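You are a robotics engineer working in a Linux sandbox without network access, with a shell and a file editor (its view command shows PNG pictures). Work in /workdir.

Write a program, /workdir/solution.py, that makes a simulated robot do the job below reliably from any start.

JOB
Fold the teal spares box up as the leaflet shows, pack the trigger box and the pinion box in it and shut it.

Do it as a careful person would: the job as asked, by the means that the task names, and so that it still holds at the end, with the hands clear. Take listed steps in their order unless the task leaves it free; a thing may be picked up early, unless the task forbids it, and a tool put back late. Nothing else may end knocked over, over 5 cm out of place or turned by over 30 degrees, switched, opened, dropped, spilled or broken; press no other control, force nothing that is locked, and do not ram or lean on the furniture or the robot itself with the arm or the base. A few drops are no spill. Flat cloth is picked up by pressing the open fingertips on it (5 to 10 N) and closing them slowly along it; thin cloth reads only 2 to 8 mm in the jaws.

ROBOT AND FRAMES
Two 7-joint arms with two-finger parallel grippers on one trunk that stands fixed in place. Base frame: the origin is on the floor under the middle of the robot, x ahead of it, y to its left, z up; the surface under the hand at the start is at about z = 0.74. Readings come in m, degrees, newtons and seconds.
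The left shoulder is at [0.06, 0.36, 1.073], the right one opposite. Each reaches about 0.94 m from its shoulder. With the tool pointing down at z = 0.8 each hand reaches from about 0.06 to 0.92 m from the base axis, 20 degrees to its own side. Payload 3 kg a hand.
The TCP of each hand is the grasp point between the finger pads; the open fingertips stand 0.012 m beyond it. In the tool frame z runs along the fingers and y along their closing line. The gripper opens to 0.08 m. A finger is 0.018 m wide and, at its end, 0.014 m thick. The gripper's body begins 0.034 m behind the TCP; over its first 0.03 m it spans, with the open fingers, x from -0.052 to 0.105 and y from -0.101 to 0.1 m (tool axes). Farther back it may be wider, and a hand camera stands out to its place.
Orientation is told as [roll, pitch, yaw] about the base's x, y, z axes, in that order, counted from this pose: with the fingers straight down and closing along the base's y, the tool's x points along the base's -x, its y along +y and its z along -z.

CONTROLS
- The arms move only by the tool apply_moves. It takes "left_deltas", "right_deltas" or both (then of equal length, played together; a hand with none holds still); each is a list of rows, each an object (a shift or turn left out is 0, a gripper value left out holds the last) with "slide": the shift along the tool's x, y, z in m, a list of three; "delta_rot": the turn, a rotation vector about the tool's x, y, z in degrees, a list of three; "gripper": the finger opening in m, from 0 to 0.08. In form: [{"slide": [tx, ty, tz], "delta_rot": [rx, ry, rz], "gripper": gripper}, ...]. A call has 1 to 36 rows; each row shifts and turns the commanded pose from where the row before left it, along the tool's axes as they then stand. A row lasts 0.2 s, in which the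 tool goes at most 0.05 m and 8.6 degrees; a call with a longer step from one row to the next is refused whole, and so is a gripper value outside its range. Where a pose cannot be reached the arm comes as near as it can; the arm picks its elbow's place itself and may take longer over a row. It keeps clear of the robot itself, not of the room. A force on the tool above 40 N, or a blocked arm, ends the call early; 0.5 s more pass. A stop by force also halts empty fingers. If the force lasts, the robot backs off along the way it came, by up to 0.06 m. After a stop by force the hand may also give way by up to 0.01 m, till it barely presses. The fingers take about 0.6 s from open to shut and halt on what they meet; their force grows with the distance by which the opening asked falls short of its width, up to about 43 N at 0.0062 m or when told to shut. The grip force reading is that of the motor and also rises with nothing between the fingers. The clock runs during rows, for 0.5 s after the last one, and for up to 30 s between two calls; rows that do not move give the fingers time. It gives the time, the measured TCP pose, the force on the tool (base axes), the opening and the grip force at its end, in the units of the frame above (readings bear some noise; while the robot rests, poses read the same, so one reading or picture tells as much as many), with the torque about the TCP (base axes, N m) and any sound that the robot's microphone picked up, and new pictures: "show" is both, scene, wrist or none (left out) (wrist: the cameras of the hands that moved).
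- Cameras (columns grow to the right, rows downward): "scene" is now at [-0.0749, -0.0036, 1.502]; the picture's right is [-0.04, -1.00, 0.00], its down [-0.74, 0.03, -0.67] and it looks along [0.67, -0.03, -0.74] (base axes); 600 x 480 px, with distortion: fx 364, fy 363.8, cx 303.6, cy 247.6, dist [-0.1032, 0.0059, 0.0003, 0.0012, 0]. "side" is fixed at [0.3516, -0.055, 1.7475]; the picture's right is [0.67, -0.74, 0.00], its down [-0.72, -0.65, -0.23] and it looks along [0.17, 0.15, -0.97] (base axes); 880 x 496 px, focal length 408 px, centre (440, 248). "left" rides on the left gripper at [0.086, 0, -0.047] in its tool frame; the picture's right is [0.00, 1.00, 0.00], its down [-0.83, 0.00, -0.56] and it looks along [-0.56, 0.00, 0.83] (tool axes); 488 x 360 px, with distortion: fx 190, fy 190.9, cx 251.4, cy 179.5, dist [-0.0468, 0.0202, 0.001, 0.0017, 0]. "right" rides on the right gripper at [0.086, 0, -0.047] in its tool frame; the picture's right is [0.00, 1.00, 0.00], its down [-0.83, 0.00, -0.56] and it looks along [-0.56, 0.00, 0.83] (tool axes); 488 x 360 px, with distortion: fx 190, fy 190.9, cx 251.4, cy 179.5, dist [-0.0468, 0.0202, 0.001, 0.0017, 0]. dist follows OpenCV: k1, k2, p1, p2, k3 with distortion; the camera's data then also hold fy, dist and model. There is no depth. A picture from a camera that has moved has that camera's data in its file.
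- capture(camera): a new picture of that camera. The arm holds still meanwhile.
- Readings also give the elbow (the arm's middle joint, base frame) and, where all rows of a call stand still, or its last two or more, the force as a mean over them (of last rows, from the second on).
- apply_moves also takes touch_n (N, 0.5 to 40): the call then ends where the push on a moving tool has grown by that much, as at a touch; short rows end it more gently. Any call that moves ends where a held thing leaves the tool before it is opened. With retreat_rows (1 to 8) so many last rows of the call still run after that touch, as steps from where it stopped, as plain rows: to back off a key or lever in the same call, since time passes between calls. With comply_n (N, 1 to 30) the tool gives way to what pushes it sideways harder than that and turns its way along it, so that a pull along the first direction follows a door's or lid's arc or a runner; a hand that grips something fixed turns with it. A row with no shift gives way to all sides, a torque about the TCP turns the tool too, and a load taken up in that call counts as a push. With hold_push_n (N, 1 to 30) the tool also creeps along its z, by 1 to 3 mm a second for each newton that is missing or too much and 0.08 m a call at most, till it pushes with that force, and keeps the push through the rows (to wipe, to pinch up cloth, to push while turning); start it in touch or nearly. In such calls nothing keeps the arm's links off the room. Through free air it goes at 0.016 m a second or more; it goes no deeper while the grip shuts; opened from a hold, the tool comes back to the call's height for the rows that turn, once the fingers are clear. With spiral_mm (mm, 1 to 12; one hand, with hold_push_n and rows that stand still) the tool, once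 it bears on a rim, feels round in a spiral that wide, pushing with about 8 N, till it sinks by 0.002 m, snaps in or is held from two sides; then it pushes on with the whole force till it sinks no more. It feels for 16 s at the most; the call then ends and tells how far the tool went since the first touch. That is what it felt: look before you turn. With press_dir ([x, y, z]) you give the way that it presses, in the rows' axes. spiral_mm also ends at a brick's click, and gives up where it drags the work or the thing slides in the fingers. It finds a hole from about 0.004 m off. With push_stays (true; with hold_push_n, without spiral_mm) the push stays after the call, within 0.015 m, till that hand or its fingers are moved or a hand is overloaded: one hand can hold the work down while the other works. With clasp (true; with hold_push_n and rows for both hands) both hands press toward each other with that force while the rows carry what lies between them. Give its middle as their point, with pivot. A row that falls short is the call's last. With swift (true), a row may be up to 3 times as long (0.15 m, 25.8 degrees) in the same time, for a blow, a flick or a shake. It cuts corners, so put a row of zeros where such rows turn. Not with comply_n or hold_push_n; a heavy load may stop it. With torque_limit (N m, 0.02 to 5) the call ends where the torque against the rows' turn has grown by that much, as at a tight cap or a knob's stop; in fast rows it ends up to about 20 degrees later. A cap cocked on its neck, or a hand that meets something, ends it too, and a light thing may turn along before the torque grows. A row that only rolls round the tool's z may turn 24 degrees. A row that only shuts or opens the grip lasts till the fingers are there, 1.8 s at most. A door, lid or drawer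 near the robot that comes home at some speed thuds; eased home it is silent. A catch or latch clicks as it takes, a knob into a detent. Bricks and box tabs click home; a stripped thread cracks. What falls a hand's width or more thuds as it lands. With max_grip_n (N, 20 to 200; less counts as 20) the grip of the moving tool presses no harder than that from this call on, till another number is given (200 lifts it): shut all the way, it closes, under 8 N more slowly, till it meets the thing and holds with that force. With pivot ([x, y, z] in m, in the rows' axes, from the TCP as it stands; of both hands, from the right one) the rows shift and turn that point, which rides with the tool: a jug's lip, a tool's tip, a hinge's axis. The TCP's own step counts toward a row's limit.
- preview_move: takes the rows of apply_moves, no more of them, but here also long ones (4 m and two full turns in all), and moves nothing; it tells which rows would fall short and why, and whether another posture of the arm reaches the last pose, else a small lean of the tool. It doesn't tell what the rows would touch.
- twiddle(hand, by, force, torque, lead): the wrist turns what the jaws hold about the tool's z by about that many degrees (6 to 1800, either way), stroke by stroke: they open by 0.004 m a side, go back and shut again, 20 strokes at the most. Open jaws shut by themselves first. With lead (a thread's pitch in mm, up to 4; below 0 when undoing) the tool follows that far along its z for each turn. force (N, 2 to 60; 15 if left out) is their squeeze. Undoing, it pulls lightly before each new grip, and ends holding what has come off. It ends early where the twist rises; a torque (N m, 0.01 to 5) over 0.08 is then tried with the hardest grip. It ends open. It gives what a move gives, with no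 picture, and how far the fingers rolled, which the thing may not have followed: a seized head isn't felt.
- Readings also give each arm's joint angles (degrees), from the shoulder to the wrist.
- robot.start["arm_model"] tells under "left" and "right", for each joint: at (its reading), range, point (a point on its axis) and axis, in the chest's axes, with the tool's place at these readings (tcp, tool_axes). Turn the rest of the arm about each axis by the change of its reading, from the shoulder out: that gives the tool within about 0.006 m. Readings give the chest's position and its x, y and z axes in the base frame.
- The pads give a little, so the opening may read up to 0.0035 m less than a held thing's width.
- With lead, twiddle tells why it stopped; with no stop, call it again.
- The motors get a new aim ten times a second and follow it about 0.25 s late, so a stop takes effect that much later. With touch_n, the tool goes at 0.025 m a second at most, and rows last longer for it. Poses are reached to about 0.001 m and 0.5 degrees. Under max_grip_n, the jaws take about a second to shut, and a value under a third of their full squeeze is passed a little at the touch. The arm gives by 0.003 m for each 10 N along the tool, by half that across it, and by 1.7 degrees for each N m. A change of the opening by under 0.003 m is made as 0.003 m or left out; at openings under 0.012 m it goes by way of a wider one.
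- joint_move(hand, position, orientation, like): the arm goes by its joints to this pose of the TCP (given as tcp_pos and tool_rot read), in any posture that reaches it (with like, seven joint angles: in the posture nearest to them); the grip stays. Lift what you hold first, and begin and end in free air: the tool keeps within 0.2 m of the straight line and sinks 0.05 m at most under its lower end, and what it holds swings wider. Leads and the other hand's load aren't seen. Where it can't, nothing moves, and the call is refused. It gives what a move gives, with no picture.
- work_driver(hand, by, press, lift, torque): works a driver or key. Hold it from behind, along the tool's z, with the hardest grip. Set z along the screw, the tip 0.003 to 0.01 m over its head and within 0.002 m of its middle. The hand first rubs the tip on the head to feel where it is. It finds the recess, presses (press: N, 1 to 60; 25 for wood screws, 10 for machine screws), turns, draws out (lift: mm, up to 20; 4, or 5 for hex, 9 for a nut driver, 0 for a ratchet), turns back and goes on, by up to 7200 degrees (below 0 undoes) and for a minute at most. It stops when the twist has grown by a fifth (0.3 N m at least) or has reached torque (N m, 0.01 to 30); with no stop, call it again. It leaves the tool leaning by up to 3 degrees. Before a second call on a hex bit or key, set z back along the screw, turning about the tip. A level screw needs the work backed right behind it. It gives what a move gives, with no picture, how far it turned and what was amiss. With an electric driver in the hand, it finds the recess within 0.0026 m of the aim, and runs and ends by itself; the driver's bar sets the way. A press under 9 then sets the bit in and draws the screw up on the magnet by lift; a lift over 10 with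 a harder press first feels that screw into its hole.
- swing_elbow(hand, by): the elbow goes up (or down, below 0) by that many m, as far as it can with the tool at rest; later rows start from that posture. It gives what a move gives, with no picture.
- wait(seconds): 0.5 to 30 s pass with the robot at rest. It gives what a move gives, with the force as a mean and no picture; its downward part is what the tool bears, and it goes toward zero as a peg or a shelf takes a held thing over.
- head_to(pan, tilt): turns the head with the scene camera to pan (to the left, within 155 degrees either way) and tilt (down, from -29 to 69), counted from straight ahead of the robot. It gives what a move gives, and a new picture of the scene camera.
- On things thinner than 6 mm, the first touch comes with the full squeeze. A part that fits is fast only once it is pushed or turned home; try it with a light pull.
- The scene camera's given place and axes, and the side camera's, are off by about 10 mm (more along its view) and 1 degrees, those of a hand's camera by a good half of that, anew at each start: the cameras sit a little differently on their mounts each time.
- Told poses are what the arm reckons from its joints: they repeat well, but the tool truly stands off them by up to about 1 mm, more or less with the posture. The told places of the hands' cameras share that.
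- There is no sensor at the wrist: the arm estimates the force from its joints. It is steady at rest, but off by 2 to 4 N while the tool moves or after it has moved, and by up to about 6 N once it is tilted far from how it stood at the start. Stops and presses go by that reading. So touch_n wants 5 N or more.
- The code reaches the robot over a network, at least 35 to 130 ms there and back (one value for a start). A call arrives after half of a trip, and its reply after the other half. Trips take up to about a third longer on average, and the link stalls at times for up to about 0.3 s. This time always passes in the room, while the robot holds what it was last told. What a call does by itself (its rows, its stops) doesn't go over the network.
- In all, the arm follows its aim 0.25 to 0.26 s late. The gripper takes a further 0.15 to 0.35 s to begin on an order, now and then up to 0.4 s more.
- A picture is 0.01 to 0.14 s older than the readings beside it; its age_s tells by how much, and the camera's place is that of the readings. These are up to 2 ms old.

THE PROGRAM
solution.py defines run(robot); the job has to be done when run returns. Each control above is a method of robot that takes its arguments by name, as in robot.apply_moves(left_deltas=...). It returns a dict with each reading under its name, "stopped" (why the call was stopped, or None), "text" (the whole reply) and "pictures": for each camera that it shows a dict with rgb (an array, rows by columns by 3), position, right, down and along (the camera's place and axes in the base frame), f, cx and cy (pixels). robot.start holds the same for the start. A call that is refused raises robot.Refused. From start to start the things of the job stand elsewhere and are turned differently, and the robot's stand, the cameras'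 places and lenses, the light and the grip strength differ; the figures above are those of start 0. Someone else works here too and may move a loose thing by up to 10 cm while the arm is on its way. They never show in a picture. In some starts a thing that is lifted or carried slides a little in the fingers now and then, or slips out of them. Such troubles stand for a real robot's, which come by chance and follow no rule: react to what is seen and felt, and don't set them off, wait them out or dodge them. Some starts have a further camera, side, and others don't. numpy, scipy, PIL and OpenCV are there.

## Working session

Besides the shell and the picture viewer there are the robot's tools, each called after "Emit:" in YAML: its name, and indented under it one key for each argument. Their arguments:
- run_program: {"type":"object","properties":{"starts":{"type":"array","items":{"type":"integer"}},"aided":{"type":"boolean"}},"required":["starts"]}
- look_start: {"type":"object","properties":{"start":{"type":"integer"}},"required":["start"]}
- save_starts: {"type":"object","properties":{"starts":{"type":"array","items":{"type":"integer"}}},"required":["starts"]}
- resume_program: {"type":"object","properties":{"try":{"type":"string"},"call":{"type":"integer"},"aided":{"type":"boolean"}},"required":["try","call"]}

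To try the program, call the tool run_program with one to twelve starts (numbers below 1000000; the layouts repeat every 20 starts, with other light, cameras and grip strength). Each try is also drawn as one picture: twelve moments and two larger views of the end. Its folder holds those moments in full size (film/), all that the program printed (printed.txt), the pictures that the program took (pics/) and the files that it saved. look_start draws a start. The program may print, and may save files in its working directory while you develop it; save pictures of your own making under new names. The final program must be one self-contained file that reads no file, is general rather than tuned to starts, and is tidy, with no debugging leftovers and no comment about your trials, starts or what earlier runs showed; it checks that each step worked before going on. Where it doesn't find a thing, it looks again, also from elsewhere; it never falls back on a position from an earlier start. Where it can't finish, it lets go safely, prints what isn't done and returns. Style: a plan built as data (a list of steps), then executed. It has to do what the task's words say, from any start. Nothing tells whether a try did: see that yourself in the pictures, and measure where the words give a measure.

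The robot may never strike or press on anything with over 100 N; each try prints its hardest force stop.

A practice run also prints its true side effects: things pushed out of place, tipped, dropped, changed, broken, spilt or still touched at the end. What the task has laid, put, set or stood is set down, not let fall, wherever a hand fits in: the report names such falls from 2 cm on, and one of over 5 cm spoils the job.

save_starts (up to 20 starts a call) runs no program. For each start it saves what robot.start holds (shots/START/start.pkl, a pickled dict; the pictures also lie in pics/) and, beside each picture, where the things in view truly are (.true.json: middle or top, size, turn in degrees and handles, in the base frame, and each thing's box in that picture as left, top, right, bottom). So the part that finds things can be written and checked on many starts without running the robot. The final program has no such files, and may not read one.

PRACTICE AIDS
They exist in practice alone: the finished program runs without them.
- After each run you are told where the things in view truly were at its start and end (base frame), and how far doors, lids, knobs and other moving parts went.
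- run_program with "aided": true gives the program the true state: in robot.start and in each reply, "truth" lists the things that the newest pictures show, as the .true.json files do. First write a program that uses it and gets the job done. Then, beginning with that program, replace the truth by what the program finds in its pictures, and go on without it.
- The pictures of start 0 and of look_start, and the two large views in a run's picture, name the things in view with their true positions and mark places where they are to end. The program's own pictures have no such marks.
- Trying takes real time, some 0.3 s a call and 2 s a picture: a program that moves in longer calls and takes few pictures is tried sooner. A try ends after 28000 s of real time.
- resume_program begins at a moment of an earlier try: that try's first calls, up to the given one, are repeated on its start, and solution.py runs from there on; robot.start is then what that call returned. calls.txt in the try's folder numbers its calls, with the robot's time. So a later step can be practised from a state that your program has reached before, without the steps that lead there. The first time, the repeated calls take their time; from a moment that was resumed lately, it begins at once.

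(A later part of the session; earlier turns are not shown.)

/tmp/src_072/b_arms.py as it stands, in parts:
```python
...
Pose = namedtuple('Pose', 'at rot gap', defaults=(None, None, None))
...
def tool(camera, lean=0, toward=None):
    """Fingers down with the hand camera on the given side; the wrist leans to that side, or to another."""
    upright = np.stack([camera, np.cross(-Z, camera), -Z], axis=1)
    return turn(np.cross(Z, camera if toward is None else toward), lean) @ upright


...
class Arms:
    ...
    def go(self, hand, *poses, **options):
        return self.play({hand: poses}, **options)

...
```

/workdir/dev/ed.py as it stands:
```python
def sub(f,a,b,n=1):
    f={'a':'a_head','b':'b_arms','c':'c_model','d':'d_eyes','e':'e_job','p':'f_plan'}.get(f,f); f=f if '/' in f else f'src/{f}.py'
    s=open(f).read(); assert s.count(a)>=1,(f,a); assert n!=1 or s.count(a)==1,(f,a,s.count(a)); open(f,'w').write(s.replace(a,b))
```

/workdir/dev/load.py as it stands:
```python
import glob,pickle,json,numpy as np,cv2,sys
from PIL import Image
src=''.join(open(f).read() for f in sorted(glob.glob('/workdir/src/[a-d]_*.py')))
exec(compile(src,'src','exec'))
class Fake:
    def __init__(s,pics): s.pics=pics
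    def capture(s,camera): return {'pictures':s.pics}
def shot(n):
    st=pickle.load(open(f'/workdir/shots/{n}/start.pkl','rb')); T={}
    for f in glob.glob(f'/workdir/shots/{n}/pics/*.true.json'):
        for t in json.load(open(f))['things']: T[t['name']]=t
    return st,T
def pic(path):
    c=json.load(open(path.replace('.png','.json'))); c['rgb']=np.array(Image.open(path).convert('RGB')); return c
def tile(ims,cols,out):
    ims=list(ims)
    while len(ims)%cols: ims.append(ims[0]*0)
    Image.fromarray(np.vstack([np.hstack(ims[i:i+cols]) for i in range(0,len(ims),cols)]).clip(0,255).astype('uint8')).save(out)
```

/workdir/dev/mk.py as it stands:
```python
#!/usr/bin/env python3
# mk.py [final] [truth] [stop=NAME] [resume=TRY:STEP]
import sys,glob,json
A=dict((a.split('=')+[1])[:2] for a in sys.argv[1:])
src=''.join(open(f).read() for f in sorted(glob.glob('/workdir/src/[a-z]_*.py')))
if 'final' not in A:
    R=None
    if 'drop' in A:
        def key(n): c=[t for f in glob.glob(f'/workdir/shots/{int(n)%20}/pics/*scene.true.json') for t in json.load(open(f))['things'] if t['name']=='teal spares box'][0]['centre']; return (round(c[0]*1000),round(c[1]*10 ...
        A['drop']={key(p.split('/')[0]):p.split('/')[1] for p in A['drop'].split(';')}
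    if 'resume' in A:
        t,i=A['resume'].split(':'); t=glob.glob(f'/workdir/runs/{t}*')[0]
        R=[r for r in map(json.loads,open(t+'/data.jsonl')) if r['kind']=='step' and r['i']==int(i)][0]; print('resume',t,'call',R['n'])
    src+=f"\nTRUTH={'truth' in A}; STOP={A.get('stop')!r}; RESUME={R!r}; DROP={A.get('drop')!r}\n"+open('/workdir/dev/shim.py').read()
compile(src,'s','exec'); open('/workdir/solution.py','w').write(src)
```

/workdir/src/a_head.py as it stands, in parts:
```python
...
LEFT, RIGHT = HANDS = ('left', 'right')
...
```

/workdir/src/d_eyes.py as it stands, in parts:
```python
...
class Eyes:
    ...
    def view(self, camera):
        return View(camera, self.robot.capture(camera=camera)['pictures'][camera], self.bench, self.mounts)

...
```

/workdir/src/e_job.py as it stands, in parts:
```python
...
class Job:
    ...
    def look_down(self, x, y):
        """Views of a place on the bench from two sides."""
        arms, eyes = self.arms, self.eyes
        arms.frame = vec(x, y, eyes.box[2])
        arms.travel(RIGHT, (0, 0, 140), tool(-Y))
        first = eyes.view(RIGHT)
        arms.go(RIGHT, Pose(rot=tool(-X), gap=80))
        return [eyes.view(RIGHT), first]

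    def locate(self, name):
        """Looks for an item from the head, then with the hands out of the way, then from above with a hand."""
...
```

```bash
cd /workdir && cat > /tmp/e.py <<'E'
exec(open('dev/ed.py').read())
sub('e','''        arms.go(RIGHT, Pose(rot=tool(-X), gap=80))
        return [eyes.view(RIGHT), first]
''','''        arms.go(RIGHT, Pose(rot=tool(-X), gap=80))
        arms.frame = eyes.box
        return [eyes.view(RIGHT), first]
''')
E
python3 /tmp/e.py; cat dev/t1.py; cat dev/sm.py
```

```text
from load import *
import time
ims=[]
for n in range(20):
    st,T=shot(n); e=Eyes(Fake(st['pictures'])); t0=time.time()
    ok=e.search_box(); b=T['teal spares box']
    o=f"{n} {ok} err {np.round(e.box-vec(b['centre'][0]*1000,b['centre'][1]*1000,b['yaw']),0)} ag {e.agreement([e.view('scene')]):.2f} {time.time()-t0:.1f}s"
    for k in ITEMS:
        it=e.find_item(k); t=T[k]
        o+=f" | {k[:3]} "+(f"{np.round(it.spot[:2]-vec(*t['centre'][:2])*1000)} {wrap(it.spot[2]-t['yaw'],180):.0f} {it.size[2]}" if it else 'None')
    c=e.clearance(ITEMS); v=e.view('scene'); top=sample(v.rgb,v.project(GRID)); wp=e.choose_work_place(); o+=f' {wp}'
    top[(c<0)]*=.3; top[np.abs(c)<5]=(255,255,0); cv2.polylines(top,[np.round(v.shadow(placed([(-168,-205,0),(188,-205,0),(188,345,0),(-168,345,0)],wp))).astype(np.int32)],True,(255,0,255)); ims.append(top[::-1,::-1])
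    print(o,f'{time.time()-t0:.1f}s')
tile(ims,4,'/workdir/pics/c.png')
#!/usr/bin/env python3
# sm.py RUN : one compact block per start
import sys,glob,re
for d in sorted(glob.glob(f'/workdir/runs/{sys.argv[1]}*'),key=lambda d:int(d.split('start')[1])):
    out=[]; step=''; key=[]
    for l in open(d+'/sum.txt'):
        l=l.rstrip()
        m=re.match(r'(\d+) @(\d+)',l)
        if m: step=f'{m[1]}@{m[2]}'; n=int(m[1]); continue
        if l.startswith('!!'):
            if 'Not done' not in l: out.append(f'  {step} '+re.sub(r'\(the readings.*','',l)[:150])
        elif 'look' in l:
            w=l.split(); err=list(map(float,re.search(r'err \(([^)]*)\)',l)[1].split()))
            K={4:'FS',5:'NS',6:'FFE|NFE',7:'FBE|NBE',8:'FW',9:'FW',11:'BW|LID',12:'BW|LID',13:'FWG',14:'NWG',15:'FL',16:'BW|LID',19:'BW|LID',20:'BW|LID'}.get(n)
            if K: key+= [x for x in w if re.match(f'({K})-?\\d',x)]
            if w[1]=='False' or float(w[2])<0.65 or max(map(abs,err[:2]))>3 or abs(err[2])>1.2: out.append(f'  {step}'+l[:150])
        elif l.startswith('cal'):
            if 'False' in l: out.append(l)
        else: out.append(f'  {step}'+l[:150])
    print(d.split('/')[-1],' '.join(key)); print('\n'.join(out))
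```

```bash
cd /workdir/dev && python3 t1.py; cd .. && python3 dev/mk.py
```

```text
0 True err [-3. 19. -0.] ag 0.88 0.5s | tri [3. 5.] -3 28 | pin [-0.  6.] -1 32 [552.  90.   9.] 1.0s
1 True err [-13.   1.   0.] ag 0.91 0.5s | tri [-4. -6.] 0 28 | pin [-6. -6.] 5 32 [560.  80.   9.] 0.9s
2 True err [-10.   8.  -0.] ag 0.91 0.5s | tri [-15.  10.] 1 28 | pin [-12.  11.] -2 32 [508.  80.   9.] 1.0s
3 True err [3. 4. 1.] ag 0.92 0.5s | tri [9. 6.] 1 28 | pin [10.  4.] -10 32 [512.  80.   9.] 0.9s
4 True err [ -7. -36.   1.] ag 0.81 0.6s | tri [  1. -35.] -1 28 | pin [ -1. -35.] -1 32 [492.  80.  14.] 1.1s
5 True err [-3. 16.  1.] ag 0.92 0.5s | tri [ 1. 16.] 1 28 | pin [ 1. 17.] -2 32 [508.  80.   8.] 1.0s
6 True err [26. -6. -1.] ag 0.87 0.5s | tri [ 27. -17.] 2 28 | pin [ 30. -16.] 2 32 [488.  80.  10.] 1.0s
7 True err [-3. 25.  1.] ag 0.93 0.5s | tri [ 2. 27.] 1 28 | pin [ 0. 23.] 8 32 [496.  80.  14.] 1.0s
8 True err [-31.   4.   0.] ag 0.53 0.6s | tri [-43.  10.] -1 28 | pin [-36.  12.] 10 32 [472.  70.  18.] 1.2s
9 True err [-20.  19.  -0.] ag 0.90 0.7s | tri [-25.  23.] 1 28 | pin [-22.  23.] 3 32 [476.  80.  11.] 1.2s
10 True err [26. -4. -0.] ag 0.93 0.7s | tri [28. -7.] -2 28 | pin [27. -8.] -6 32 [500.  80.  11.] 1.2s
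11 True err [13. 23.  0.] ag 0.92 0.7s | tri [13. 20.] 3 28 | pin [17. 22.] -5 32 [524.  80.   9.] 1.2s
12 True err [-4.  7.  1.] ag 0.93 0.6s | tri [-3.  7.] 1 28 | pin [-5.  8.] -2 32 [504.  80.   9.] 1.2s
13 True err [ 6. 17. -0.] ag 0.91 0.6s | tri [4. 9.] -2 28 | pin [8. 8.] 4 32 [508.  80.   8.] 1.1s
14 True err [ 6. 16.  0.] ag 0.94 0.7s | tri [ 7. 12.] 1 28 | pin [ 9. 13.] -18 32 [508.  80.   8.] 1.1s
15 True err [-8. 15.  0.] ag 0.91 0.5s | tri [-11.  20.] 2 28 | pin [-7. 18.] 4 32 [464.  80.   8.] 0.9s
16 True err [-9.  3.  1.] ag 0.90 0.5s | tri [-14.   7.] 2 28 | pin [-12.   6.] -2 32 [516.  80.   8.] 1.0s
17 True err [-14.  17.  -0.] ag 0.90 0.5s | tri [-16.  10.] 4 28 | pin [-16.  10.] 0 32 [600.  90.   8.] 0.9s
18 True err [  5. -14.   0.] ag 0.44 0.5s | tri [-1. -4.] 2 28 | pin [ 4. -3.] -0 32 [508.  80.   8.] 1.2s
19 True err [31.  7. -0.] ag 0.89 0.5s | tri [32. -4.] 3 28 | pin [33. -1.] -5 32 [532.  80.   8.] 0.9s
```

Emit:
run_program:
  starts: [0,1,2,3,4,5,6,7,9,10]
  aided: true

```text
start 0: the program ran to its end; ended at 785 s after 455 calls; force stops 0; side effects: none; picture: runs/078_start0/film.png
truly, at the start (base frame, m): teal spares box middle [0.639, 0.081, 0.741], turned 34.0 degrees; trigger box middle [0.681, -0.219, 0.754], turned 104.0 degrees; teal spares box inside top [0.638, 0.083, 0.743], turned 34.0 degrees; pinion box middle [0.541, -0.186, 0.756], turned -83.0 degrees; teal spares box lid middle [0.526, 0.251, 0.741], turned to 0.0 degrees (shut 90.0, open 0.0); teal spares box back wall middle [0.581, 0.168, 0.741], turned to -0.0 degrees (shut 90.0, open 0.0); teal spares box right lid wing middle [0.611, 0.311, 0.741], turned to 0.0 degrees (shut 90.0, open 0.0); teal spares box right back ear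 middle [0.676, 0.231, 0.741], turned to 0.0 degrees (shut 90.0, open 0.0); teal spares box lid flap middle [0.474, 0.329, 0.741], turned to 0.0 degrees (shut 90.0, open 0.0); teal spares box left lid wing middle [0.438, 0.195, 0.741], turned to 0.0 degrees (shut 90.0, open 0.0); teal spares box left back ear middle [0.486, 0.105, 0.741], turned to 0.0 degrees (shut 90.0, open 0.0); teal spares box right side middle [0.734, 0.145, 0.741], turned to 0.0 degrees (shut 90.0, open 0.0); teal spares box left front ear middle [0.603, -0.071, 0.741], turned to -0.0 degrees (shut 90.0, open 0.0); teal spares box left side middle [0.544, 0.018, 0.741], turned to 0.0 degrees (shut 90.0, open 0.0); teal spares box inner wall middle [0.725, -0.048, 0.741], turned to 0.0 degrees (shut 90.0, open 0.0); teal spares box wall top middle [0.711, -0.027, 0.741], turned to -0.0 degrees (shut 90.0, open 0.0)
truly, at the end (base frame, m): teal spares box middle [0.562, 0.096, 0.741], turned 9.0 degrees; trigger box middle [0.592, 0.125, 0.757], turned 99.0 degrees; teal spares box inside top [0.562, 0.098, 0.743], turned 9.0 degrees; pinion box middle [0.532, 0.063, 0.759], turned -81.0 degrees; red gasket middle [0.656, -0.541, 0.751], turned -81.0 degrees; teal spares box left back ear middle [0.485, 0.163, 0.764], turned to 89.4 degrees (shut 90.0, open 0.0); teal spares box back wall middle [0.549, 0.178, 0.764], turned to 87.2 degrees (shut 90.0, open 0.0); teal spares box right back ear middle [0.615, 0.184, 0.764], turned to 89.4 degrees (shut 90.0, open 0.0); teal spares box lid middle [0.561, 0.103, 0.786], turned to 92.8 degrees (shut 90.0, open 0.0); teal spares box left lid wing middle [0.478, 0.087, 0.769], turned to 97.1 degrees (shut 90.0, open 0.0); teal spares box left side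 middle [0.472, 0.082, 0.764], turned to 89.7 degrees (shut 90.0, open 0.0)
truly, parts that move: teal spares box lid turns from 90 (shut) to 0 (open) degrees: 0 at the start, -0.2 to 93 on the way, 92.8 at the end; teal spares box back wall turns from 90 (shut) to 0 (open) degrees: -0 at the start, -0.1 to 90.5 on the way, 87.2 at the end; teal spares box right lid wing turns from 90 (shut) to 0 (open) degrees: 0 at the start, 0 to 153.3 on the way, 90.8 at the end; teal spares box right back ear turns from 90 (shut) to 0 (open) degrees: 0 at the start, -44.5 to 143.7 on the way, 89.4 at the end; teal spares box lid flap turns from 90 (shut) to 0 (open) degrees: 0 at the start, -0.1 to 111.9 on the way, 85.2 at the end; teal spares box left lid wing turns from 90 (shut) to 0 (open) degrees: 0 at the start, 0 to 164.8 on the way, 97.1 at the end; teal spares box left back ear turns from 90 (shut) to 0 (open) degrees: 0 at the start, -50.2 to 146.2 on the way, 89.4 at the end; teal spares box right side turns from 90 (shut) to 0 (open) degrees: 0 at the start, 0 to 150.7 on the way, 89.5 at the end
pack the trigger box: the trigger box is not in the jaws
The spares box is folded, packed and shut.

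start 1: the program ran to its end; ended at 798 s after 458 calls; force stops 1, the hardest at 40 N; side effects: none; picture: runs/078_start1/film.png
truly, at the start (base frame, m): teal spares box middle [0.552, 0.228, 0.741], turned 40.0 degrees; trigger box middle [0.606, -0.194, 0.754], turned 155.0 degrees; teal spares box inside top [0.551, 0.229, 0.743], turned 40.0 degrees; pinion box middle [0.668, -0.111, 0.756], turned -96.0 degrees; teal spares box left side middle [0.464, 0.155, 0.741], turned to 0.0 degrees (shut 90.0, open 0.0); teal spares box left back ear middle [0.398, 0.235, 0.741], turned to 0.0 degrees (shut 90.0, open 0.0); teal spares box left front ear middle [0.532, 0.073, 0.741], turned to -0.0 degrees (shut 90.0, open 0.0); teal spares box back wall middle [0.485, 0.308, 0.741], turned to -0.0 degrees (shut 90.0, open 0.0); teal spares box front wall middle [0.618, 0.148, 0.741], turned to -0.0 degrees (shut 90.0, open 0.0); teal spares box wall top middle [0.635, 0.128, 0.741], turned to -0.0 degrees (shut 90.0, open 0.0); teal spares box inner wall middle [0.651, 0.108, 0.741], turned to 0.0 degrees (shut 90.0, open 0.0); teal spares box left lid wing middle [0.34, 0.32, 0.741], turned to 0.0 degrees (shut 90.0, open 0.0); teal spares box right side middle [0.64, 0.301, 0.741], turned to 0.0 degrees (shut 90.0, open 0.0); teal spares box lid middle [0.422, 0.385, 0.741], turned to -0.0 degrees (shut 90.0, open 0.0); teal spares box right back ear middle [0.574, 0.38, 0.741], turned to 0.0 degrees (shut 90.0, open 0.0); teal spares box right front ear middle [0.708, 0.218, 0.741], turned to -0.0 degrees (shut 90.0, open 0.0)
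truly, at the end (base frame, m): teal spares box middle [0.576, 0.087, 0.741], turned 9.0 degrees; trigger box middle [0.605, 0.115, 0.757], turned -80.0 degrees; teal spares box inside top [0.575, 0.088, 0.743], turned 9.0 degrees; pinion box middle [0.549, 0.051, 0.759], turned -80.0 degrees; red gasket middle [0.656, -0.441, 0.751], turned -81.0 degrees; teal spares box back wall middle [0.562, 0.168, 0.764], turned to 87.2 degrees (shut 90.0, open 0.0); teal spares box right back ear middle [0.629, 0.175, 0.764], turned to 89.3 degrees (shut 90.0, open 0.0); brass ring gear middle [0.679, -0.586, 0.745], turned -91.0 degrees; teal spares box lid middle [0.574, 0.094, 0.786], turned to 92.9 degrees (shut 90.0, open 0.0); teal spares box left lid wing middle [0.489, 0.077, 0.769], turned to 89.7 degrees (shut 90.0, open 0.0); teal spares box left side middle [0.485, 0.072, 0.764], turned to 89.9 degrees (shut 90.0, open 0.0)
truly, parts that move: teal spares box left side turns from 90 (shut) to 0 (open) degrees: 0 at the start, 0 to 151.9 on the way, 89.9 at the end; teal spares box left back ear turns from 90 (shut) to 0 (open) degrees: 0 at the start, -49.5 to 145.9 on the way, 89.4 at the end; teal spares box left front ear turns from 90 (shut) to 0 (open) degrees: -0 at the start, -49.6 to 144.8 on the way, 89.6 at the end; teal spares box back wall turns from 90 (shut) to 0 (open) degrees: -0 at the start, -0.1 to 90.5 on the way, 87.2 at the end; teal spares box front wall turns from 90 (shut) to 0 (open) degrees: -0 at the start, -0.1 to 90.9 on the way, 89.4 at the end; teal spares box wall top turns from 90 (shut) to 0 (open) degrees: -0 at the start, -0 to 98.2 on the way, 92 at the end; teal spares box inner wall turns from 90 (shut) to 0 (open) degrees: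 0 at the start, 0 to 108.8 on the way, 88.5 at the end; teal spares box left lid wing turns from 90 (shut) to 0 (open) degrees: 0 at the start, 0 to 152.5 on the way, 89.7 at the end
The spares box is folded, packed and shut.

start 2: the program ran to its end; ended at 829 s after 479 calls; force stops 0; side effects: none; picture: runs/078_start2/film.png
truly, at the start (base frame, m): teal spares box middle [0.487, 0.17, 0.741], turned 28.0 degrees; trigger box middle [0.577, -0.062, 0.754], turned -75.0 degrees; teal spares box inside top [0.486, 0.171, 0.743], turned 28.0 degrees; pinion box middle [0.424, -0.129, 0.756], turned -20.0 degrees; teal spares box back wall middle [0.438, 0.262, 0.741], turned to -0.0 degrees (shut 90.0, open 0.0); teal spares box right side middle [0.588, 0.223, 0.741], turned to 0.0 degrees (shut 90.0, open 0.0); teal spares box left side middle [0.386, 0.116, 0.741], turned to 0.0 degrees (shut 90.0, open 0.0); teal spares box front wall middle [0.536, 0.078, 0.741], turned to -0.0 degrees (shut 90.0, open 0.0); teal spares box right back ear middle [0.539, 0.315, 0.741], turned to 0.0 degrees (shut 90.0, open 0.0); teal spares box left back ear middle [0.338, 0.208, 0.741], turned to 0.0 degrees (shut 90.0, open 0.0); teal spares box wall top middle [0.548, 0.055, 0.741], turned to -0.0 degrees (shut 90.0, open 0.0); teal spares box right front ear middle [0.638, 0.129, 0.741], turned to -0.0 degrees (shut 90.0, open 0.0); teal spares box lid middle [0.392, 0.349, 0.741], turned to 0.0 degrees (shut 90.0, open 0.0); teal spares box left front ear middle [0.436, 0.022, 0.741], turned to -0.0 degrees (shut 90.0, open 0.0); teal spares box inner wall middle [0.56, 0.032, 0.741], turned to 0.0 degrees (shut 90.0, open 0.0); teal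 spares box right lid wing middle [0.482, 0.401, 0.741], turned to 0.0 degrees (shut 90.0, open 0.0)
truly, at the end (base frame, m): teal spares box middle [0.51, 0.081, 0.741], turned 9.0 degrees; trigger box middle [0.54, 0.108, 0.757], turned -80.0 degrees; teal spares box inside top [0.51, 0.083, 0.743], turned 9.0 degrees; pinion box middle [0.48, 0.046, 0.759], turned 99.0 degrees; red gasket middle [0.556, -0.541, 0.751], turned -81.0 degrees; teal spares box back wall middle [0.497, 0.163, 0.764], turned to 87.2 degrees (shut 90.0, open 0.0); teal spares box left back ear middle [0.433, 0.149, 0.764], turned to 89.4 degrees (shut 90.0, open 0.0); teal spares box right back ear middle [0.563, 0.169, 0.764], turned to 89.3 degrees (shut 90.0, open 0.0); teal spacer ring middle [0.709, -0.518, 0.744], turned -87.0 degrees; brass ring gear middle [0.579, -0.686, 0.745], turned -91.0 degrees; teal spares box lid middle [0.509, 0.088, 0.786], turned to 92.9 degrees (shut 90.0, open 0.0); teal spares box left lid wing middle [0.423, 0.072, 0.769], turned to 90.1 degrees (shut 90.0, open 0.0); teal spares box right lid wing middle [0.595, 0.099, 0.769], turned to 90.1 degrees (shut 90.0, open 0.0); box leaflet middle [0.795, 0.222, 0.873], turned -79.0 degrees
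truly, parts that move: teal spares box back wall turns from 90 (shut) to 0 (open) degrees: -0 at the start, -0.1 to 90.5 on the way, 87.2 at the end; teal spares box right side turns from 90 (shut) to 0 (open) degrees: 0 at the start, 0 to 150.9 on the way, 89.3 at the end; teal spares box left side turns from 90 (shut) to 0 (open) degrees: 0 at the start, 0 to 151.7 on the way, 89.8 at the end; teal spares box front wall turns from 90 (shut) to 0 (open) degrees: -0 at the start, -0.1 to 91.7 on the way, 89.4 at the end; teal spares box right back ear turns from 90 (shut) to 0 (open) degrees: 0 at the start, -45.4 to 143.3 on the way, 89.3 at the end; teal spares box left back ear turns from 90 (shut) to 0 (open) degrees: 0 at the start, -49 to 148.2 on the way, 89.4 at the end; teal spares box wall top turns from 90 (shut) to 0 (open) degrees: -0 at the start, -0 to 97.5 on the way, 90.6 at the end; teal spares box right front ear turns from 90 (shut) to 0 (open) degrees: -0 at the start, -45.4 to 142.6 on the way, 89.6 at the end
The spares box is folded, packed and shut.

start 3: the program ran to its end; ended at 792 s after 459 calls; force stops 0; side effects: none; picture: runs/078_start3/film.png
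truly, at the start (base frame, m): teal spares box middle [0.487, 0.151, 0.741], turned 34.0 degrees; trigger box middle [0.748, -0.103, 0.754], turned -35.0 degrees; teal spares box inside top [0.486, 0.152, 0.743], turned 34.0 degrees; pinion box middle [0.63, -0.184, 0.756], turned 55.0 degrees; teal spares box back wall middle [0.429, 0.238, 0.741], turned to -0.0 degrees (shut 90.0, open 0.0); teal spares box right back ear middle [0.525, 0.3, 0.741], turned to 0.0 degrees (shut 90.0, open 0.0); teal spares box right side middle [0.582, 0.214, 0.741], turned to 0.0 degrees (shut 90.0, open 0.0); teal spares box lid middle [0.375, 0.32, 0.741], turned to -0.0 degrees (shut 90.0, open 0.0); teal spares box right lid wing middle [0.46, 0.38, 0.741], turned to 0.0 degrees (shut 90.0, open 0.0); teal spares box left back ear middle [0.335, 0.174, 0.741], turned to 0.0 degrees (shut 90.0, open 0.0); teal spares box left side middle [0.392, 0.088, 0.741], turned to 0.0 degrees (shut 90.0, open 0.0); teal spares box front wall middle [0.545, 0.064, 0.741], turned to -0.0 degrees (shut 90.0, open 0.0); teal spares box left lid wing middle [0.286, 0.265, 0.741], turned to 0.0 degrees (shut 90.0, open 0.0); teal spares box right front ear middle [0.641, 0.125, 0.741], turned to -0.0 degrees (shut 90.0, open 0.0); teal spares box wall top middle [0.559, 0.043, 0.741], turned to -0.0 degrees (shut 90.0, open 0.0); teal spares box lid flap middle [0.322, 0.399, 0.741], turned to 0.0 degrees (shut 90.0, open 0.0)
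truly, at the end (base frame, m): teal spares box middle [0.515, 0.084, 0.741], turned 9.0 degrees; trigger box middle [0.546, 0.111, 0.757], turned 100.0 degrees; teal spares box inside top [0.514, 0.085, 0.743], turned 9.0 degrees; pinion box middle [0.487, 0.048, 0.759], turned 100.0 degrees; red gasket middle [0.606, -0.541, 0.751], turned -81.0 degrees; teal spares box back wall middle [0.501, 0.165, 0.764], turned to 87.2 degrees (shut 90.0, open 0.0); teal spares box left back ear middle [0.437, 0.15, 0.764], turned to 89.4 degrees (shut 90.0, open 0.0); teal spares box lid middle [0.514, 0.091, 0.786], turned to 92.9 degrees (shut 90.0, open 0.0); brass ring gear middle [0.629, -0.686, 0.745], turned -91.0 degrees; teal spares box left lid wing middle [0.428, 0.074, 0.769], turned to 90.7 degrees (shut 90.0, open 0.0); teal spares box right lid wing middle [0.6, 0.102, 0.769], turned to 90.3 degrees (shut 90.0, open 0.0); teal spacer ring middle [0.76, -0.517, 0.744], turned -87.0 degrees
truly, parts that move: teal spares box back wall turns from 90 (shut) to 0 (open) degrees: -0 at the start, -0 to 90.6 on the way, 87.2 at the end; teal spares box right back ear turns from 90 (shut) to 0 (open) degrees: 0 at the start, -45.5 to 142 on the way, 89.3 at the end; teal spares box right side turns from 90 (shut) to 0 (open) degrees: 0 at the start, 0 to 150.9 on the way, 89.4 at the end; teal spares box lid turns from 90 (shut) to 0 (open) degrees: -0 at the start, -0.2 to 93 on the way, 92.9 at the end; teal spares box right lid wing turns from 90 (shut) to 0 (open) degrees: 0 at the start, 0 to 153.4 on the way, 90.3 at the end; teal spares box left back ear turns from 90 (shut) to 0 (open) degrees: 0 at the start, -49.3 to 146.5 on the way, 89.4 at the end; teal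 spares box left side turns from 90 (shut) to 0 (open) degrees: 0 at the start, 0 to 151.8 on the way, 89.8 at the end; teal spares box front wall turns from 90 (shut) to 0 (open) degrees: -0 at the start, -0.1 to 91 on the way, 89.4 at the end
The spares box is folded, packed and shut.

start 4: the program ran to its end; ended at 795 s after 478 calls; force stops 0; side effects: none; picture: runs/078_start4/film.png
truly, at the start (base frame, m): teal spares box middle [0.438, 0.151, 0.741], turned -6.0 degrees; trigger box middle [0.652, -0.145, 0.754], turned 145.0 degrees; teal spares box inside top [0.438, 0.153, 0.743], turned -6.0 degrees; pinion box middle [0.555, -0.101, 0.756], turned 27.0 degrees; teal spares box back wall middle [0.449, 0.255, 0.741], turned to -0.0 degrees (shut 90.0, open 0.0); teal spares box lid middle [0.46, 0.353, 0.741], turned to 0.0 degrees (shut 90.0, open 0.0); teal spares box right back ear middle [0.562, 0.242, 0.741], turned to 0.0 degrees (shut 90.0, open 0.0); teal spares box right lid wing middle [0.564, 0.345, 0.741], turned to 0.0 degrees (shut 90.0, open 0.0); teal spares box left back ear middle [0.336, 0.267, 0.741], turned to 0.0 degrees (shut 90.0, open 0.0); teal spares box left lid wing middle [0.357, 0.368, 0.741], turned to 0.0 degrees (shut 90.0, open 0.0); teal spares box right side middle [0.551, 0.139, 0.741], turned to 0.0 degrees (shut 90.0, open 0.0); teal spares box lid flap middle [0.47, 0.447, 0.741], turned to 0.0 degrees (shut 90.0, open 0.0); teal spares box left side middle [0.324, 0.164, 0.741], turned to 0.0 degrees (shut 90.0, open 0.0); teal spares box front wall middle [0.426, 0.047, 0.741], turned to -0.0 degrees (shut 90.0, open 0.0); box leaflet middle [0.773, 0.304, 0.873], turned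 -70.0 degrees; teal spares box right front ear middle [0.539, 0.032, 0.741], turned to -0.0 degrees (shut 90.0, open 0.0)
truly, at the end (base frame, m): teal spares box middle [0.502, 0.082, 0.741], turned 10.0 degrees; trigger box middle [0.531, 0.112, 0.757], turned -80.0 degrees; teal spares box inside top [0.502, 0.084, 0.743], turned 10.0 degrees; pinion box middle [0.476, 0.046, 0.759], turned 100.0 degrees; red gasket middle [0.556, -0.541, 0.751], turned -81.0 degrees; teal spares box back wall middle [0.488, 0.163, 0.764], turned to 87.2 degrees (shut 90.0, open 0.0); teal spares box right back ear middle [0.554, 0.17, 0.764], turned to 89.3 degrees (shut 90.0, open 0.0); teal spares box left back ear middle [0.424, 0.148, 0.764], turned to 89.4 degrees (shut 90.0, open 0.0); box leaflet middle [0.773, 0.304, 0.873], turned -70.0 degrees; teal spacer ring middle [0.71, -0.517, 0.744], turned -87.0 degrees; brass ring gear middle [0.579, -0.686, 0.745], turned -91.0 degrees; teal spares box lid middle [0.501, 0.089, 0.786], turned to 92.8 degrees (shut 90.0, open 0.0); teal spares box right lid wing middle [0.587, 0.101, 0.769], turned to 90.3 degrees (shut 90.0, open 0.0); teal spares box left lid wing middle [0.415, 0.071, 0.769], turned to 89.8 degrees (shut 90.0, open 0.0)
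truly, parts that move: teal spares box back wall turns from 90 (shut) to 0 (open) degrees: -0 at the start, -0 to 90.5 on the way, 87.2 at the end; teal spares box lid turns from 90 (shut) to 0 (open) degrees: 0 at the start, -0.2 to 93 on the way, 92.8 at the end; teal spares box right back ear turns from 90 (shut) to 0 (open) degrees: 0 at the start, -41.3 to 143.2 on the way, 89.3 at the end; teal spares box right lid wing turns from 90 (shut) to 0 (open) degrees: 0 at the start, 0 to 153.4 on the way, 90.3 at the end; teal spares box left back ear turns from 90 (shut) to 0 (open) degrees: 0 at the start, -50.1 to 147.4 on the way, 89.4 at the end; teal spares box left lid wing turns from 90 (shut) to 0 (open) degrees: 0 at the start, 0 to 152.2 on the way, 89.8 at the end; teal spares box right side turns from 90 (shut) to 0 (open) degrees: 0 at the start, 0 to 149.8 on the way, 89.4 at the end; teal spares box lid flap turns from 90 (shut) to 0 (open) degrees: 0 at the start, -0.1 to 110.2 on the way, 85.3 at the end
The spares box is folded, packed and shut.

start 5: the program ran to its end; ended at 837 s after 497 calls; force stops 1, the hardest at 40 N; side effects: none; picture: runs/078_start5/film.png
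truly, at the start (base frame, m): teal spares box middle [0.45, 0.083, 0.741], turned -6.0 degrees; trigger box middle [0.538, -0.16, 0.754], turned 42.0 degrees; teal spares box inside top [0.45, 0.085, 0.743], turned -6.0 degrees; pinion box middle [0.618, -0.225, 0.756], turned 93.0 degrees; teal spares box back wall middle [0.461, 0.187, 0.741], turned to -0.0 degrees (shut 90.0, open 0.0); teal spares box right back ear middle [0.574, 0.175, 0.741], turned to 0.0 degrees (shut 90.0, open 0.0); teal spares box inner wall middle [0.434, -0.071, 0.741], turned to 0.0 degrees (shut 90.0, open 0.0); teal spares box lid middle [0.471, 0.286, 0.741], turned to 0.0 degrees (shut 90.0, open 0.0); teal spares box right side middle [0.563, 0.072, 0.741], turned to 0.0 degrees (shut 90.0, open 0.0); teal spares box wall top middle [0.436, -0.046, 0.741], turned to -0.0 degrees (shut 90.0, open 0.0); teal spares box right lid wing middle [0.575, 0.278, 0.741], turned to 0.0 degrees (shut 90.0, open 0.0); teal spares box right front ear middle [0.552, -0.035, 0.741], turned to -0.0 degrees (shut 90.0, open 0.0); teal spares box front wall middle [0.439, -0.02, 0.741], turned to -0.0 degrees (shut 90.0, open 0.0); teal spares box left back ear middle [0.347, 0.198, 0.741], turned to 0.0 degrees (shut 90.0, open 0.0); teal spares box left side middle [0.336, 0.095, 0.741], turned to 0.0 degrees (shut 90.0, open 0.0); teal spares box left lid wing middle [0.367, 0.299, 0.741], turned to 0.0 degrees (shut 90.0, open 0.0)
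truly, at the end (base frame, m): teal spares box middle [0.511, 0.085, 0.741], turned 9.0 degrees; trigger box middle [0.541, 0.113, 0.757], turned 99.0 degrees; teal spares box inside top [0.511, 0.087, 0.743], turned 9.0 degrees; pinion box middle [0.478, 0.052, 0.759], turned 99.0 degrees; red gasket middle [0.556, -0.541, 0.751], turned -81.0 degrees; teal spares box back wall middle [0.499, 0.167, 0.764], turned to 87.2 degrees (shut 90.0, open 0.0); teal spares box left back ear middle [0.434, 0.153, 0.764], turned to 89.4 degrees (shut 90.0, open 0.0); teal spares box right back ear middle [0.565, 0.173, 0.764], turned to 89.3 degrees (shut 90.0, open 0.0); teal spacer ring middle [0.71, -0.517, 0.744], turned -87.0 degrees; brass ring gear middle [0.579, -0.686, 0.745], turned -91.0 degrees; teal spares box lid middle [0.51, 0.092, 0.786], turned to 92.9 degrees (shut 90.0, open 0.0); box leaflet middle [0.797, 0.249, 0.873], turned -79.0 degrees; teal spares box left lid wing middle [0.425, 0.077, 0.769], turned to 91.3 degrees (shut 90.0, open 0.0); teal spares box right lid wing middle [0.597, 0.103, 0.769], turned to 90.3 degrees (shut 90.0, open 0.0); teal spares box left side middle [0.421, 0.072, 0.764], turned to 89.7 degrees (shut 90.0, open 0.0)
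truly, parts that move: teal spares box back wall turns from 90 (shut) to 0 (open) degrees: -0 at the start, -0.1 to 90.4 on the way, 87.2 at the end; teal spares box right back ear turns from 90 (shut) to 0 (open) degrees: 0 at the start, -47.6 to 142.7 on the way, 89.3 at the end; teal spares box inner wall turns from 90 (shut) to 0 (open) degrees: 0 at the start, 0 to 109 on the way, 88.4 at the end; teal spares box lid turns from 90 (shut) to 0 (open) degrees: 0 at the start, -0.2 to 93 on the way, 92.9 at the end; teal spares box right side turns from 90 (shut) to 0 (open) degrees: 0 at the start, 0 to 151.4 on the way, 89.5 at the end; teal spares box wall top turns from 90 (shut) to 0 (open) degrees: -0 at the start, -0 to 97.8 on the way, 92.2 at the end; teal spares box right lid wing turns from 90 (shut) to 0 (open) degrees: 0 at the start, 0 to 153.2 on the way, 90.3 at the end; teal spares box right front ear turns from 90 (shut) to 0 (open) degrees: -0 at the start, -47.7 to 141.8 on the way, 89.6 at the end
make room: stopped in row 9 (right hand): the force on the tool passed its limit at 40 N (the readings are from after the stop); the commanded pose is now the measured one
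pack the trigger box: the trigger box is not in the jaws
The spares box is folded, packed and shut.

start 6: the program ran to its end; ended at 758 s after 458 calls; force stops 0; side effects: none; picture: runs/078_start6/film.png
truly, at the start (base frame, m): teal spares box middle [0.479, 0.028, 0.741], turned 12.0 degrees; trigger box middle [0.502, -0.266, 0.754], turned 10.0 degrees; teal spares box inside top [0.479, 0.03, 0.743], turned 12.0 degrees; pinion box middle [0.54, -0.185, 0.756], turned 118.0 degrees; box leaflet middle [0.797, 0.071, 0.873], turned -63.0 degrees; teal spares box inner wall middle [0.511, -0.124, 0.741], turned to 0.0 degrees (shut 90.0, open 0.0); teal spares box right back ear middle [0.569, 0.153, 0.741], turned to 0.0 degrees (shut 90.0, open 0.0); teal spares box right side middle [0.591, 0.051, 0.741], turned to 0.0 degrees (shut 90.0, open 0.0); teal spares box wall top middle [0.506, -0.099, 0.741], turned to -0.0 degrees (shut 90.0, open 0.0); teal spares box right lid wing middle [0.539, 0.251, 0.741], turned to 0.0 degrees (shut 90.0, open 0.0); teal spares box front wall middle [0.5, -0.074, 0.741], turned to -0.0 degrees (shut 90.0, open 0.0); red gasket middle [0.556, -0.591, 0.751], turned -81.0 degrees; teal spares box right front ear middle [0.612, -0.053, 0.741], turned to -0.0 degrees (shut 90.0, open 0.0); teal spares box back wall middle [0.458, 0.13, 0.741], turned to -0.0 degrees (shut 90.0, open 0.0); teal spares box left front ear middle [0.389, -0.1, 0.741], turned to -0.0 degrees (shut 90.0, open 0.0); teal spacer ring middle [0.71, -0.567, 0.744], turned -87.0 degrees
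truly, at the end (base frame, m): teal spares box middle [0.455, 0.083, 0.741], turned 11.0 degrees; trigger box middle [0.484, 0.113, 0.757], turned 102.0 degrees; teal spares box inside top [0.455, 0.085, 0.743], turned 11.0 degrees; pinion box middle [0.427, 0.047, 0.759], turned 101.0 degrees; red gasket middle [0.556, -0.591, 0.751], turned -81.0 degrees; teal spares box right back ear middle [0.505, 0.173, 0.764], turned to 89.3 degrees (shut 90.0, open 0.0); teal spares box back wall middle [0.439, 0.164, 0.764], turned to 87.2 degrees (shut 90.0, open 0.0); teal spares box left back ear middle [0.375, 0.147, 0.764], turned to 89.4 degrees (shut 90.0, open 0.0); teal spares box lid middle [0.454, 0.09, 0.786], turned to 93.1 degrees (shut 90.0, open 0.0); teal spacer ring middle [0.71, -0.567, 0.744], turned -87.0 degrees; teal spares box right lid wing middle [0.54, 0.104, 0.769], turned to 91.0 degrees (shut 90.0, open 0.0); teal spares box right side middle [0.545, 0.101, 0.764], turned to 89.4 degrees (shut 90.0, open 0.0); brass ring gear middle [0.579, -0.736, 0.745], turned -91.0 degrees
truly, parts that move: teal spares box inner wall turns from 90 (shut) to 0 (open) degrees: 0 at the start, 0 to 109.5 on the way, 89.1 at the end; teal spares box right back ear turns from 90 (shut) to 0 (open) degrees: 0 at the start, -47 to 142.3 on the way, 89.3 at the end; teal spares box right side turns from 90 (shut) to 0 (open) degrees: 0 at the start, 0 to 151.3 on the way, 89.4 at the end; teal spares box wall top turns from 90 (shut) to 0 (open) degrees: -0 at the start, -0 to 98.2 on the way, 91.5 at the end; teal spares box right lid wing turns from 90 (shut) to 0 (open) degrees: 0 at the start, 0 to 154.5 on the way, 91 at the end; teal spares box front wall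 turns from 90 (shut) to 0 (open) degrees: -0 at the start, -0.1 to 90.7 on the way, 89.4 at the end; teal spares box right front ear turns from 90 (shut) to 0 (open) degrees: -0 at the start, -47 to 141.3 on the way, 89.6 at the end; teal spares box back wall turns from 90 (shut) to 0 (open) degrees: -0 at the start, -0.1 to 90.6 on the way, 87.2 at the end
The spares box is folded, packed and shut.

start 7: the program ran to its end; ended at 766 s after 463 calls; force stops 0; side effects: none; picture: runs/078_start7/film.png
truly, at the start (base frame, m): teal spares box middle [0.457, 0.115, 0.741], turned 20.0 degrees; trigger box middle [0.722, -0.102, 0.754], turned -140.0 degrees; teal spares box inside top [0.456, 0.117, 0.743], turned 20.0 degrees; pinion box middle [0.513, -0.166, 0.756], turned -108.0 degrees; box leaflet middle [0.776, 0.205, 0.873], turned -68.0 degrees; teal spares box right back ear middle [0.528, 0.252, 0.741], turned to 0.0 degrees (shut 90.0, open 0.0); teal spares box right lid wing middle [0.484, 0.345, 0.741], turned to 0.0 degrees (shut 90.0, open 0.0); teal spares box right side middle [0.564, 0.155, 0.741], turned to 0.0 degrees (shut 90.0, open 0.0); teal spares box inner wall middle [0.511, -0.031, 0.741], turned to 0.0 degrees (shut 90.0, open 0.0); teal spares box back wall middle [0.421, 0.213, 0.741], turned to -0.0 degrees (shut 90.0, open 0.0); teal spares box lid middle [0.387, 0.306, 0.741], turned to 0.0 degrees (shut 90.0, open 0.0); teal spares box wall top middle [0.502, -0.007, 0.741], turned to -0.0 degrees (shut 90.0, open 0.0); teal spares box left front ear middle [0.387, -0.025, 0.741], turned to -0.0 degrees (shut 90.0, open 0.0); teal spares box front wall middle [0.493, 0.017, 0.741], turned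 to -0.0 degrees (shut 90.0, open 0.0); teal spares box lid flap middle [0.354, 0.394, 0.741], turned to 0.0 degrees (shut 90.0, open 0.0); teal spares box right front ear middle [0.601, 0.054, 0.741], turned to -0.0 degrees (shut 90.0, open 0.0)
truly, at the end (base frame, m): teal spares box middle [0.491, 0.084, 0.741], turned 15.0 degrees; trigger box middle [0.516, 0.116, 0.757], turned -75.0 degrees; teal spares box inside top [0.491, 0.086, 0.743], turned 15.0 degrees; pinion box middle [0.468, 0.046, 0.759], turned -75.0 degrees; red gasket middle [0.556, -0.541, 0.751], turned -81.0 degrees; teal spares box right back ear middle [0.534, 0.178, 0.764], turned to 89.3 degrees (shut 90.0, open 0.0); teal spares box back wall middle [0.469, 0.164, 0.764], turned to 87.2 degrees (shut 90.0, open 0.0); teal spares box left back ear middle [0.407, 0.143, 0.764], turned to 89.4 degrees (shut 90.0, open 0.0); teal spacer ring middle [0.709, -0.518, 0.744], turned -87.0 degrees; brass ring gear middle [0.579, -0.686, 0.745], turned -91.0 degrees; teal spares box lid middle [0.489, 0.091, 0.786], turned to 93.0 degrees (shut 90.0, open 0.0); teal spares box right lid wing middle [0.574, 0.112, 0.769], turned to 90.3 degrees (shut 90.0, open 0.0); teal spares box right side middle [0.579, 0.109, 0.764], turned to 89.4 degrees (shut 90.0, open 0.0); box leaflet middle [0.776, 0.205, 0.873], turned -68.0 degrees
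truly, parts that move: teal spares box right back ear turns from 90 (shut) to 0 (open) degrees: 0 at the start, -42.1 to 140.9 on the way, 89.3 at the end; teal spares box right lid wing turns from 90 (shut) to 0 (open) degrees: 0 at the start, 0 to 153.2 on the way, 90.3 at the end; teal spares box right side turns from 90 (shut) to 0 (open) degrees: 0 at the start, 0 to 150 on the way, 89.4 at the end; teal spares box inner wall turns from 90 (shut) to 0 (open) degrees: 0 at the start, 0 to 108.5 on the way, 88.9 at the end; teal spares box back wall turns from 90 (shut) to 0 (open) degrees: -0 at the start, -0.1 to 90.5 on the way, 87.2 at the end; teal spares box lid turns from 90 (shut) to 0 (open) degrees: 0 at the start, -0.2 to 93 on the way, 93 at the end; teal spares box wall top turns from 90 (shut) to 0 (open) degrees: -0 at the start, -0 to 98.1 on the way, 91.6 at the end; teal spares box left front ear turns from 90 (shut) to 0 (open) degrees: -0 at the start, -49.9 to 145 on the way, 89.6 at the end
The spares box is folded, packed and shut.

start 9: the program ran to its end; ended at 812 s after 481 calls; force stops 1, the hardest at 40 N; side effects: none; picture: runs/078_start9/film.png
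truly, at the start (base frame, m): teal spares box middle [0.469, 0.008, 0.741], turned -8.0 degrees; trigger box middle [0.528, -0.239, 0.754], turned 97.0 degrees; teal spares box inside top [0.469, 0.009, 0.743], turned -8.0 degrees; pinion box middle [0.439, -0.253, 0.756], turned -52.0 degrees; teal spares box right lid wing middle [0.601, 0.197, 0.741], turned to 0.0 degrees (shut 90.0, open 0.0); teal spares box lid middle [0.498, 0.209, 0.741], turned to 0.0 degrees (shut 90.0, open 0.0); teal spares box right back ear middle [0.596, 0.094, 0.741], turned to 0.0 degrees (shut 90.0, open 0.0); teal spares box back wall middle [0.484, 0.111, 0.741], turned to -0.0 degrees (shut 90.0, open 0.0); box leaflet middle [0.791, 0.088, 0.873], turned -77.0 degrees; teal spares box lid flap middle [0.511, 0.302, 0.741], turned to 0.0 degrees (shut 90.0, open 0.0); teal spares box right side middle [0.582, -0.008, 0.741], turned to 0.0 degrees (shut 90.0, open 0.0); teal spares box left lid wing middle [0.395, 0.226, 0.741], turned to 0.0 degrees (shut 90.0, open 0.0); teal spares box left back ear middle [0.371, 0.126, 0.741], turned to 0.0 degrees (shut 90.0, open 0.0); red gasket middle [0.556, -0.641, 0.751], turned -81.0 degrees; teal spares box inner wall middle [0.447, -0.146, 0.741], turned to 0.0 degrees (shut 90.0, open 0.0); teal spares box right front ear middle [0.567, -0.114, 0.741], turned to -0.0 degrees (shut 90.0, open 0.0)
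truly, at the end (base frame, m): teal spares box middle [0.499, 0.085, 0.741], turned 12.0 degrees; trigger box middle [0.526, 0.114, 0.757], turned 101.0 degrees; teal spares box inside top [0.498, 0.087, 0.743], turned 12.0 degrees; pinion box middle [0.467, 0.049, 0.759], turned -78.0 degrees; red gasket middle [0.556, -0.641, 0.751], turned -81.0 degrees; teal spares box back wall middle [0.482, 0.166, 0.764], turned to 87.2 degrees (shut 90.0, open 0.0); teal spares box right back ear middle [0.548, 0.175, 0.764], turned to 89.3 degrees (shut 90.0, open 0.0); teal spares box left back ear middle [0.418, 0.148, 0.764], turned to 89.4 degrees (shut 90.0, open 0.0); teal spares box lid middle [0.497, 0.092, 0.786], turned to 92.8 degrees (shut 90.0, open 0.0); teal spares box right lid wing middle [0.583, 0.106, 0.769], turned to 90.6 degrees (shut 90.0, open 0.0); teal spacer ring middle [0.71, -0.617, 0.744], turned -87.0 degrees; teal spares box right side middle [0.589, 0.103, 0.764], turned to 89.4 degrees (shut 90.0, open 0.0); teal spares box left lid wing middle [0.413, 0.072, 0.769], turned to 90.2 degrees (shut 90.0, open 0.0)
truly, parts that move: teal spares box right lid wing turns from 90 (shut) to 0 (open) degrees: 0 at the start, 0 to 153.7 on the way, 90.6 at the end; teal spares box lid turns from 90 (shut) to 0 (open) degrees: 0 at the start, -0.2 to 93 on the way, 92.8 at the end; teal spares box right back ear turns from 90 (shut) to 0 (open) degrees: 0 at the start, -47.4 to 142.2 on the way, 89.3 at the end; teal spares box back wall turns from 90 (shut) to 0 (open) degrees: -0 at the start, -0.2 to 90.5 on the way, 87.2 at the end; teal spares box lid flap turns from 90 (shut) to 0 (open) degrees: 0 at the start, -0.1 to 112.6 on the way, 85.6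 at the end; teal spares box right side turns from 90 (shut) to 0 (open) degrees: 0 at the start, 0 to 151.4 on the way, 89.4 at the end; teal spares box left lid wing turns from 90 (shut) to 0 (open) degrees: 0 at the start, 0 to 153.4 on the way, 90.2 at the end; teal spares box left back ear turns from 90 (shut) to 0 (open) degrees: 0 at the start, -50.9 to 148.8 on the way, 89.4 at the end
make room: the trigger box is not in the jaws
make room: stopped in row 11 (right hand): the force on the tool passed its limit at 40 N (the readings are from after the stop); the commanded pose is now the measured one
The spares box is folded, packed and shut.

start 10: the program ran to its end; ended at 794 s after 460 calls; force stops 0; side effects: none; picture: runs/078_start10/film.png
truly, at the start (base frame, m): teal spares box middle [0.463, 0.072, 0.741], turned 15.0 degrees; trigger box middle [0.646, -0.1, 0.754], turned 157.0 degrees; teal spares box inside top [0.463, 0.074, 0.743], turned 15.0 degrees; pinion box middle [0.525, -0.241, 0.756], turned -139.0 degrees; teal spares box right back ear middle [0.547, 0.202, 0.741], turned to 0.0 degrees (shut 90.0, open 0.0); teal spares box back wall middle [0.437, 0.173, 0.741], turned to -0.0 degrees (shut 90.0, open 0.0); teal spares box right side middle [0.574, 0.101, 0.741], turned to 0.0 degrees (shut 90.0, open 0.0); teal spares box right lid wing middle [0.512, 0.298, 0.741], turned to 0.0 degrees (shut 90.0, open 0.0); box leaflet middle [0.756, 0.209, 0.873], turned -74.0 degrees; teal spares box lid middle [0.412, 0.269, 0.741], turned to 0.0 degrees (shut 90.0, open 0.0); teal spares box right front ear middle [0.6, -0.002, 0.741], turned to -0.0 degrees (shut 90.0, open 0.0); teal spares box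 left back ear middle [0.327, 0.144, 0.741], turned to 0.0 degrees (shut 90.0, open 0.0); teal spares box front wall middle [0.489, -0.028, 0.741], turned to -0.0 degrees (shut 90.0, open 0.0); teal spares box lid flap middle [0.388, 0.361, 0.741], turned to 0.0 degrees (shut 90.0, open 0.0); teal spares box left lid wing middle [0.31, 0.246, 0.741], turned to 0.0 degrees (shut 90.0, open 0.0); teal spares box left side middle [0.353, 0.044, 0.741], turned to 0.0 degrees (shut 90.0, open 0.0)
truly, at the end (base frame, m): teal spares box middle [0.49, 0.08, 0.741], turned 15.0 degrees; trigger box middle [0.517, 0.112, 0.757], turned -74.0 degrees; teal spares box inside top [0.49, 0.082, 0.743], turned 15.0 degrees; pinion box middle [0.464, 0.042, 0.759], turned -75.0 degrees; red gasket middle [0.556, -0.541, 0.751], turned -81.0 degrees; teal spares box right back ear middle [0.534, 0.173, 0.764], turned to 89.3 degrees (shut 90.0, open 0.0); teal spares box back wall middle [0.469, 0.16, 0.764], turned to 87.2 degrees (shut 90.0, open 0.0); teal spares box left back ear middle [0.406, 0.139, 0.764], turned to 89.4 degrees (shut 90.0, open 0.0); teal spacer ring middle [0.709, -0.518, 0.744], turned -87.0 degrees; brass ring gear middle [0.579, -0.686, 0.745], turned -91.0 degrees; teal spares box lid middle [0.489, 0.087, 0.786], turned to 93.0 degrees (shut 90.0, open 0.0); box leaflet middle [0.756, 0.209, 0.873], turned -74.0 degrees; teal spares box right lid wing middle [0.573, 0.107, 0.769], turned to 90.4 degrees (shut 90.0, open 0.0); teal spares box right side middle [0.579, 0.104, 0.764], turned to 89.5 degrees (shut 90.0, open 0.0)
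truly, parts that move: teal spares box right back ear turns from 90 (shut) to 0 (open) degrees: 0 at the start, -44 to 141.6 on the way, 89.3 at the end; teal spares box back wall turns from 90 (shut) to 0 (open) degrees: -0 at the start, -0.1 to 90.5 on the way, 87.2 at the end; teal spares box right side turns from 90 (shut) to 0 (open) degrees: 0 at the start, 0 to 150.5 on the way, 89.5 at the end; teal spares box right lid wing turns from 90 (shut) to 0 (open) degrees: 0 at the start, 0 to 153.1 on the way, 90.4 at the end; teal spares box lid turns from 90 (shut) to 0 (open) degrees: 0 at the start, -0.2 to 93 on the way, 93 at the end; teal spares box right front ear turns from 90 (shut) to 0 (open) degrees: -0 at the start, -44 to 140.5 on the way, 89.6 at the end; teal spares box left back ear turns from 90 (shut) to 0 (open) degrees: 0 at the start, -51.1 to 149 on the way, 89.4 at the end; teal spares box front wall turns from 90 (shut) to 0 (open) degrees: -0 at the start, -0.1 to 90.8 on the way, 89.4 at the end
The spares box is folded, packed and shut.
```

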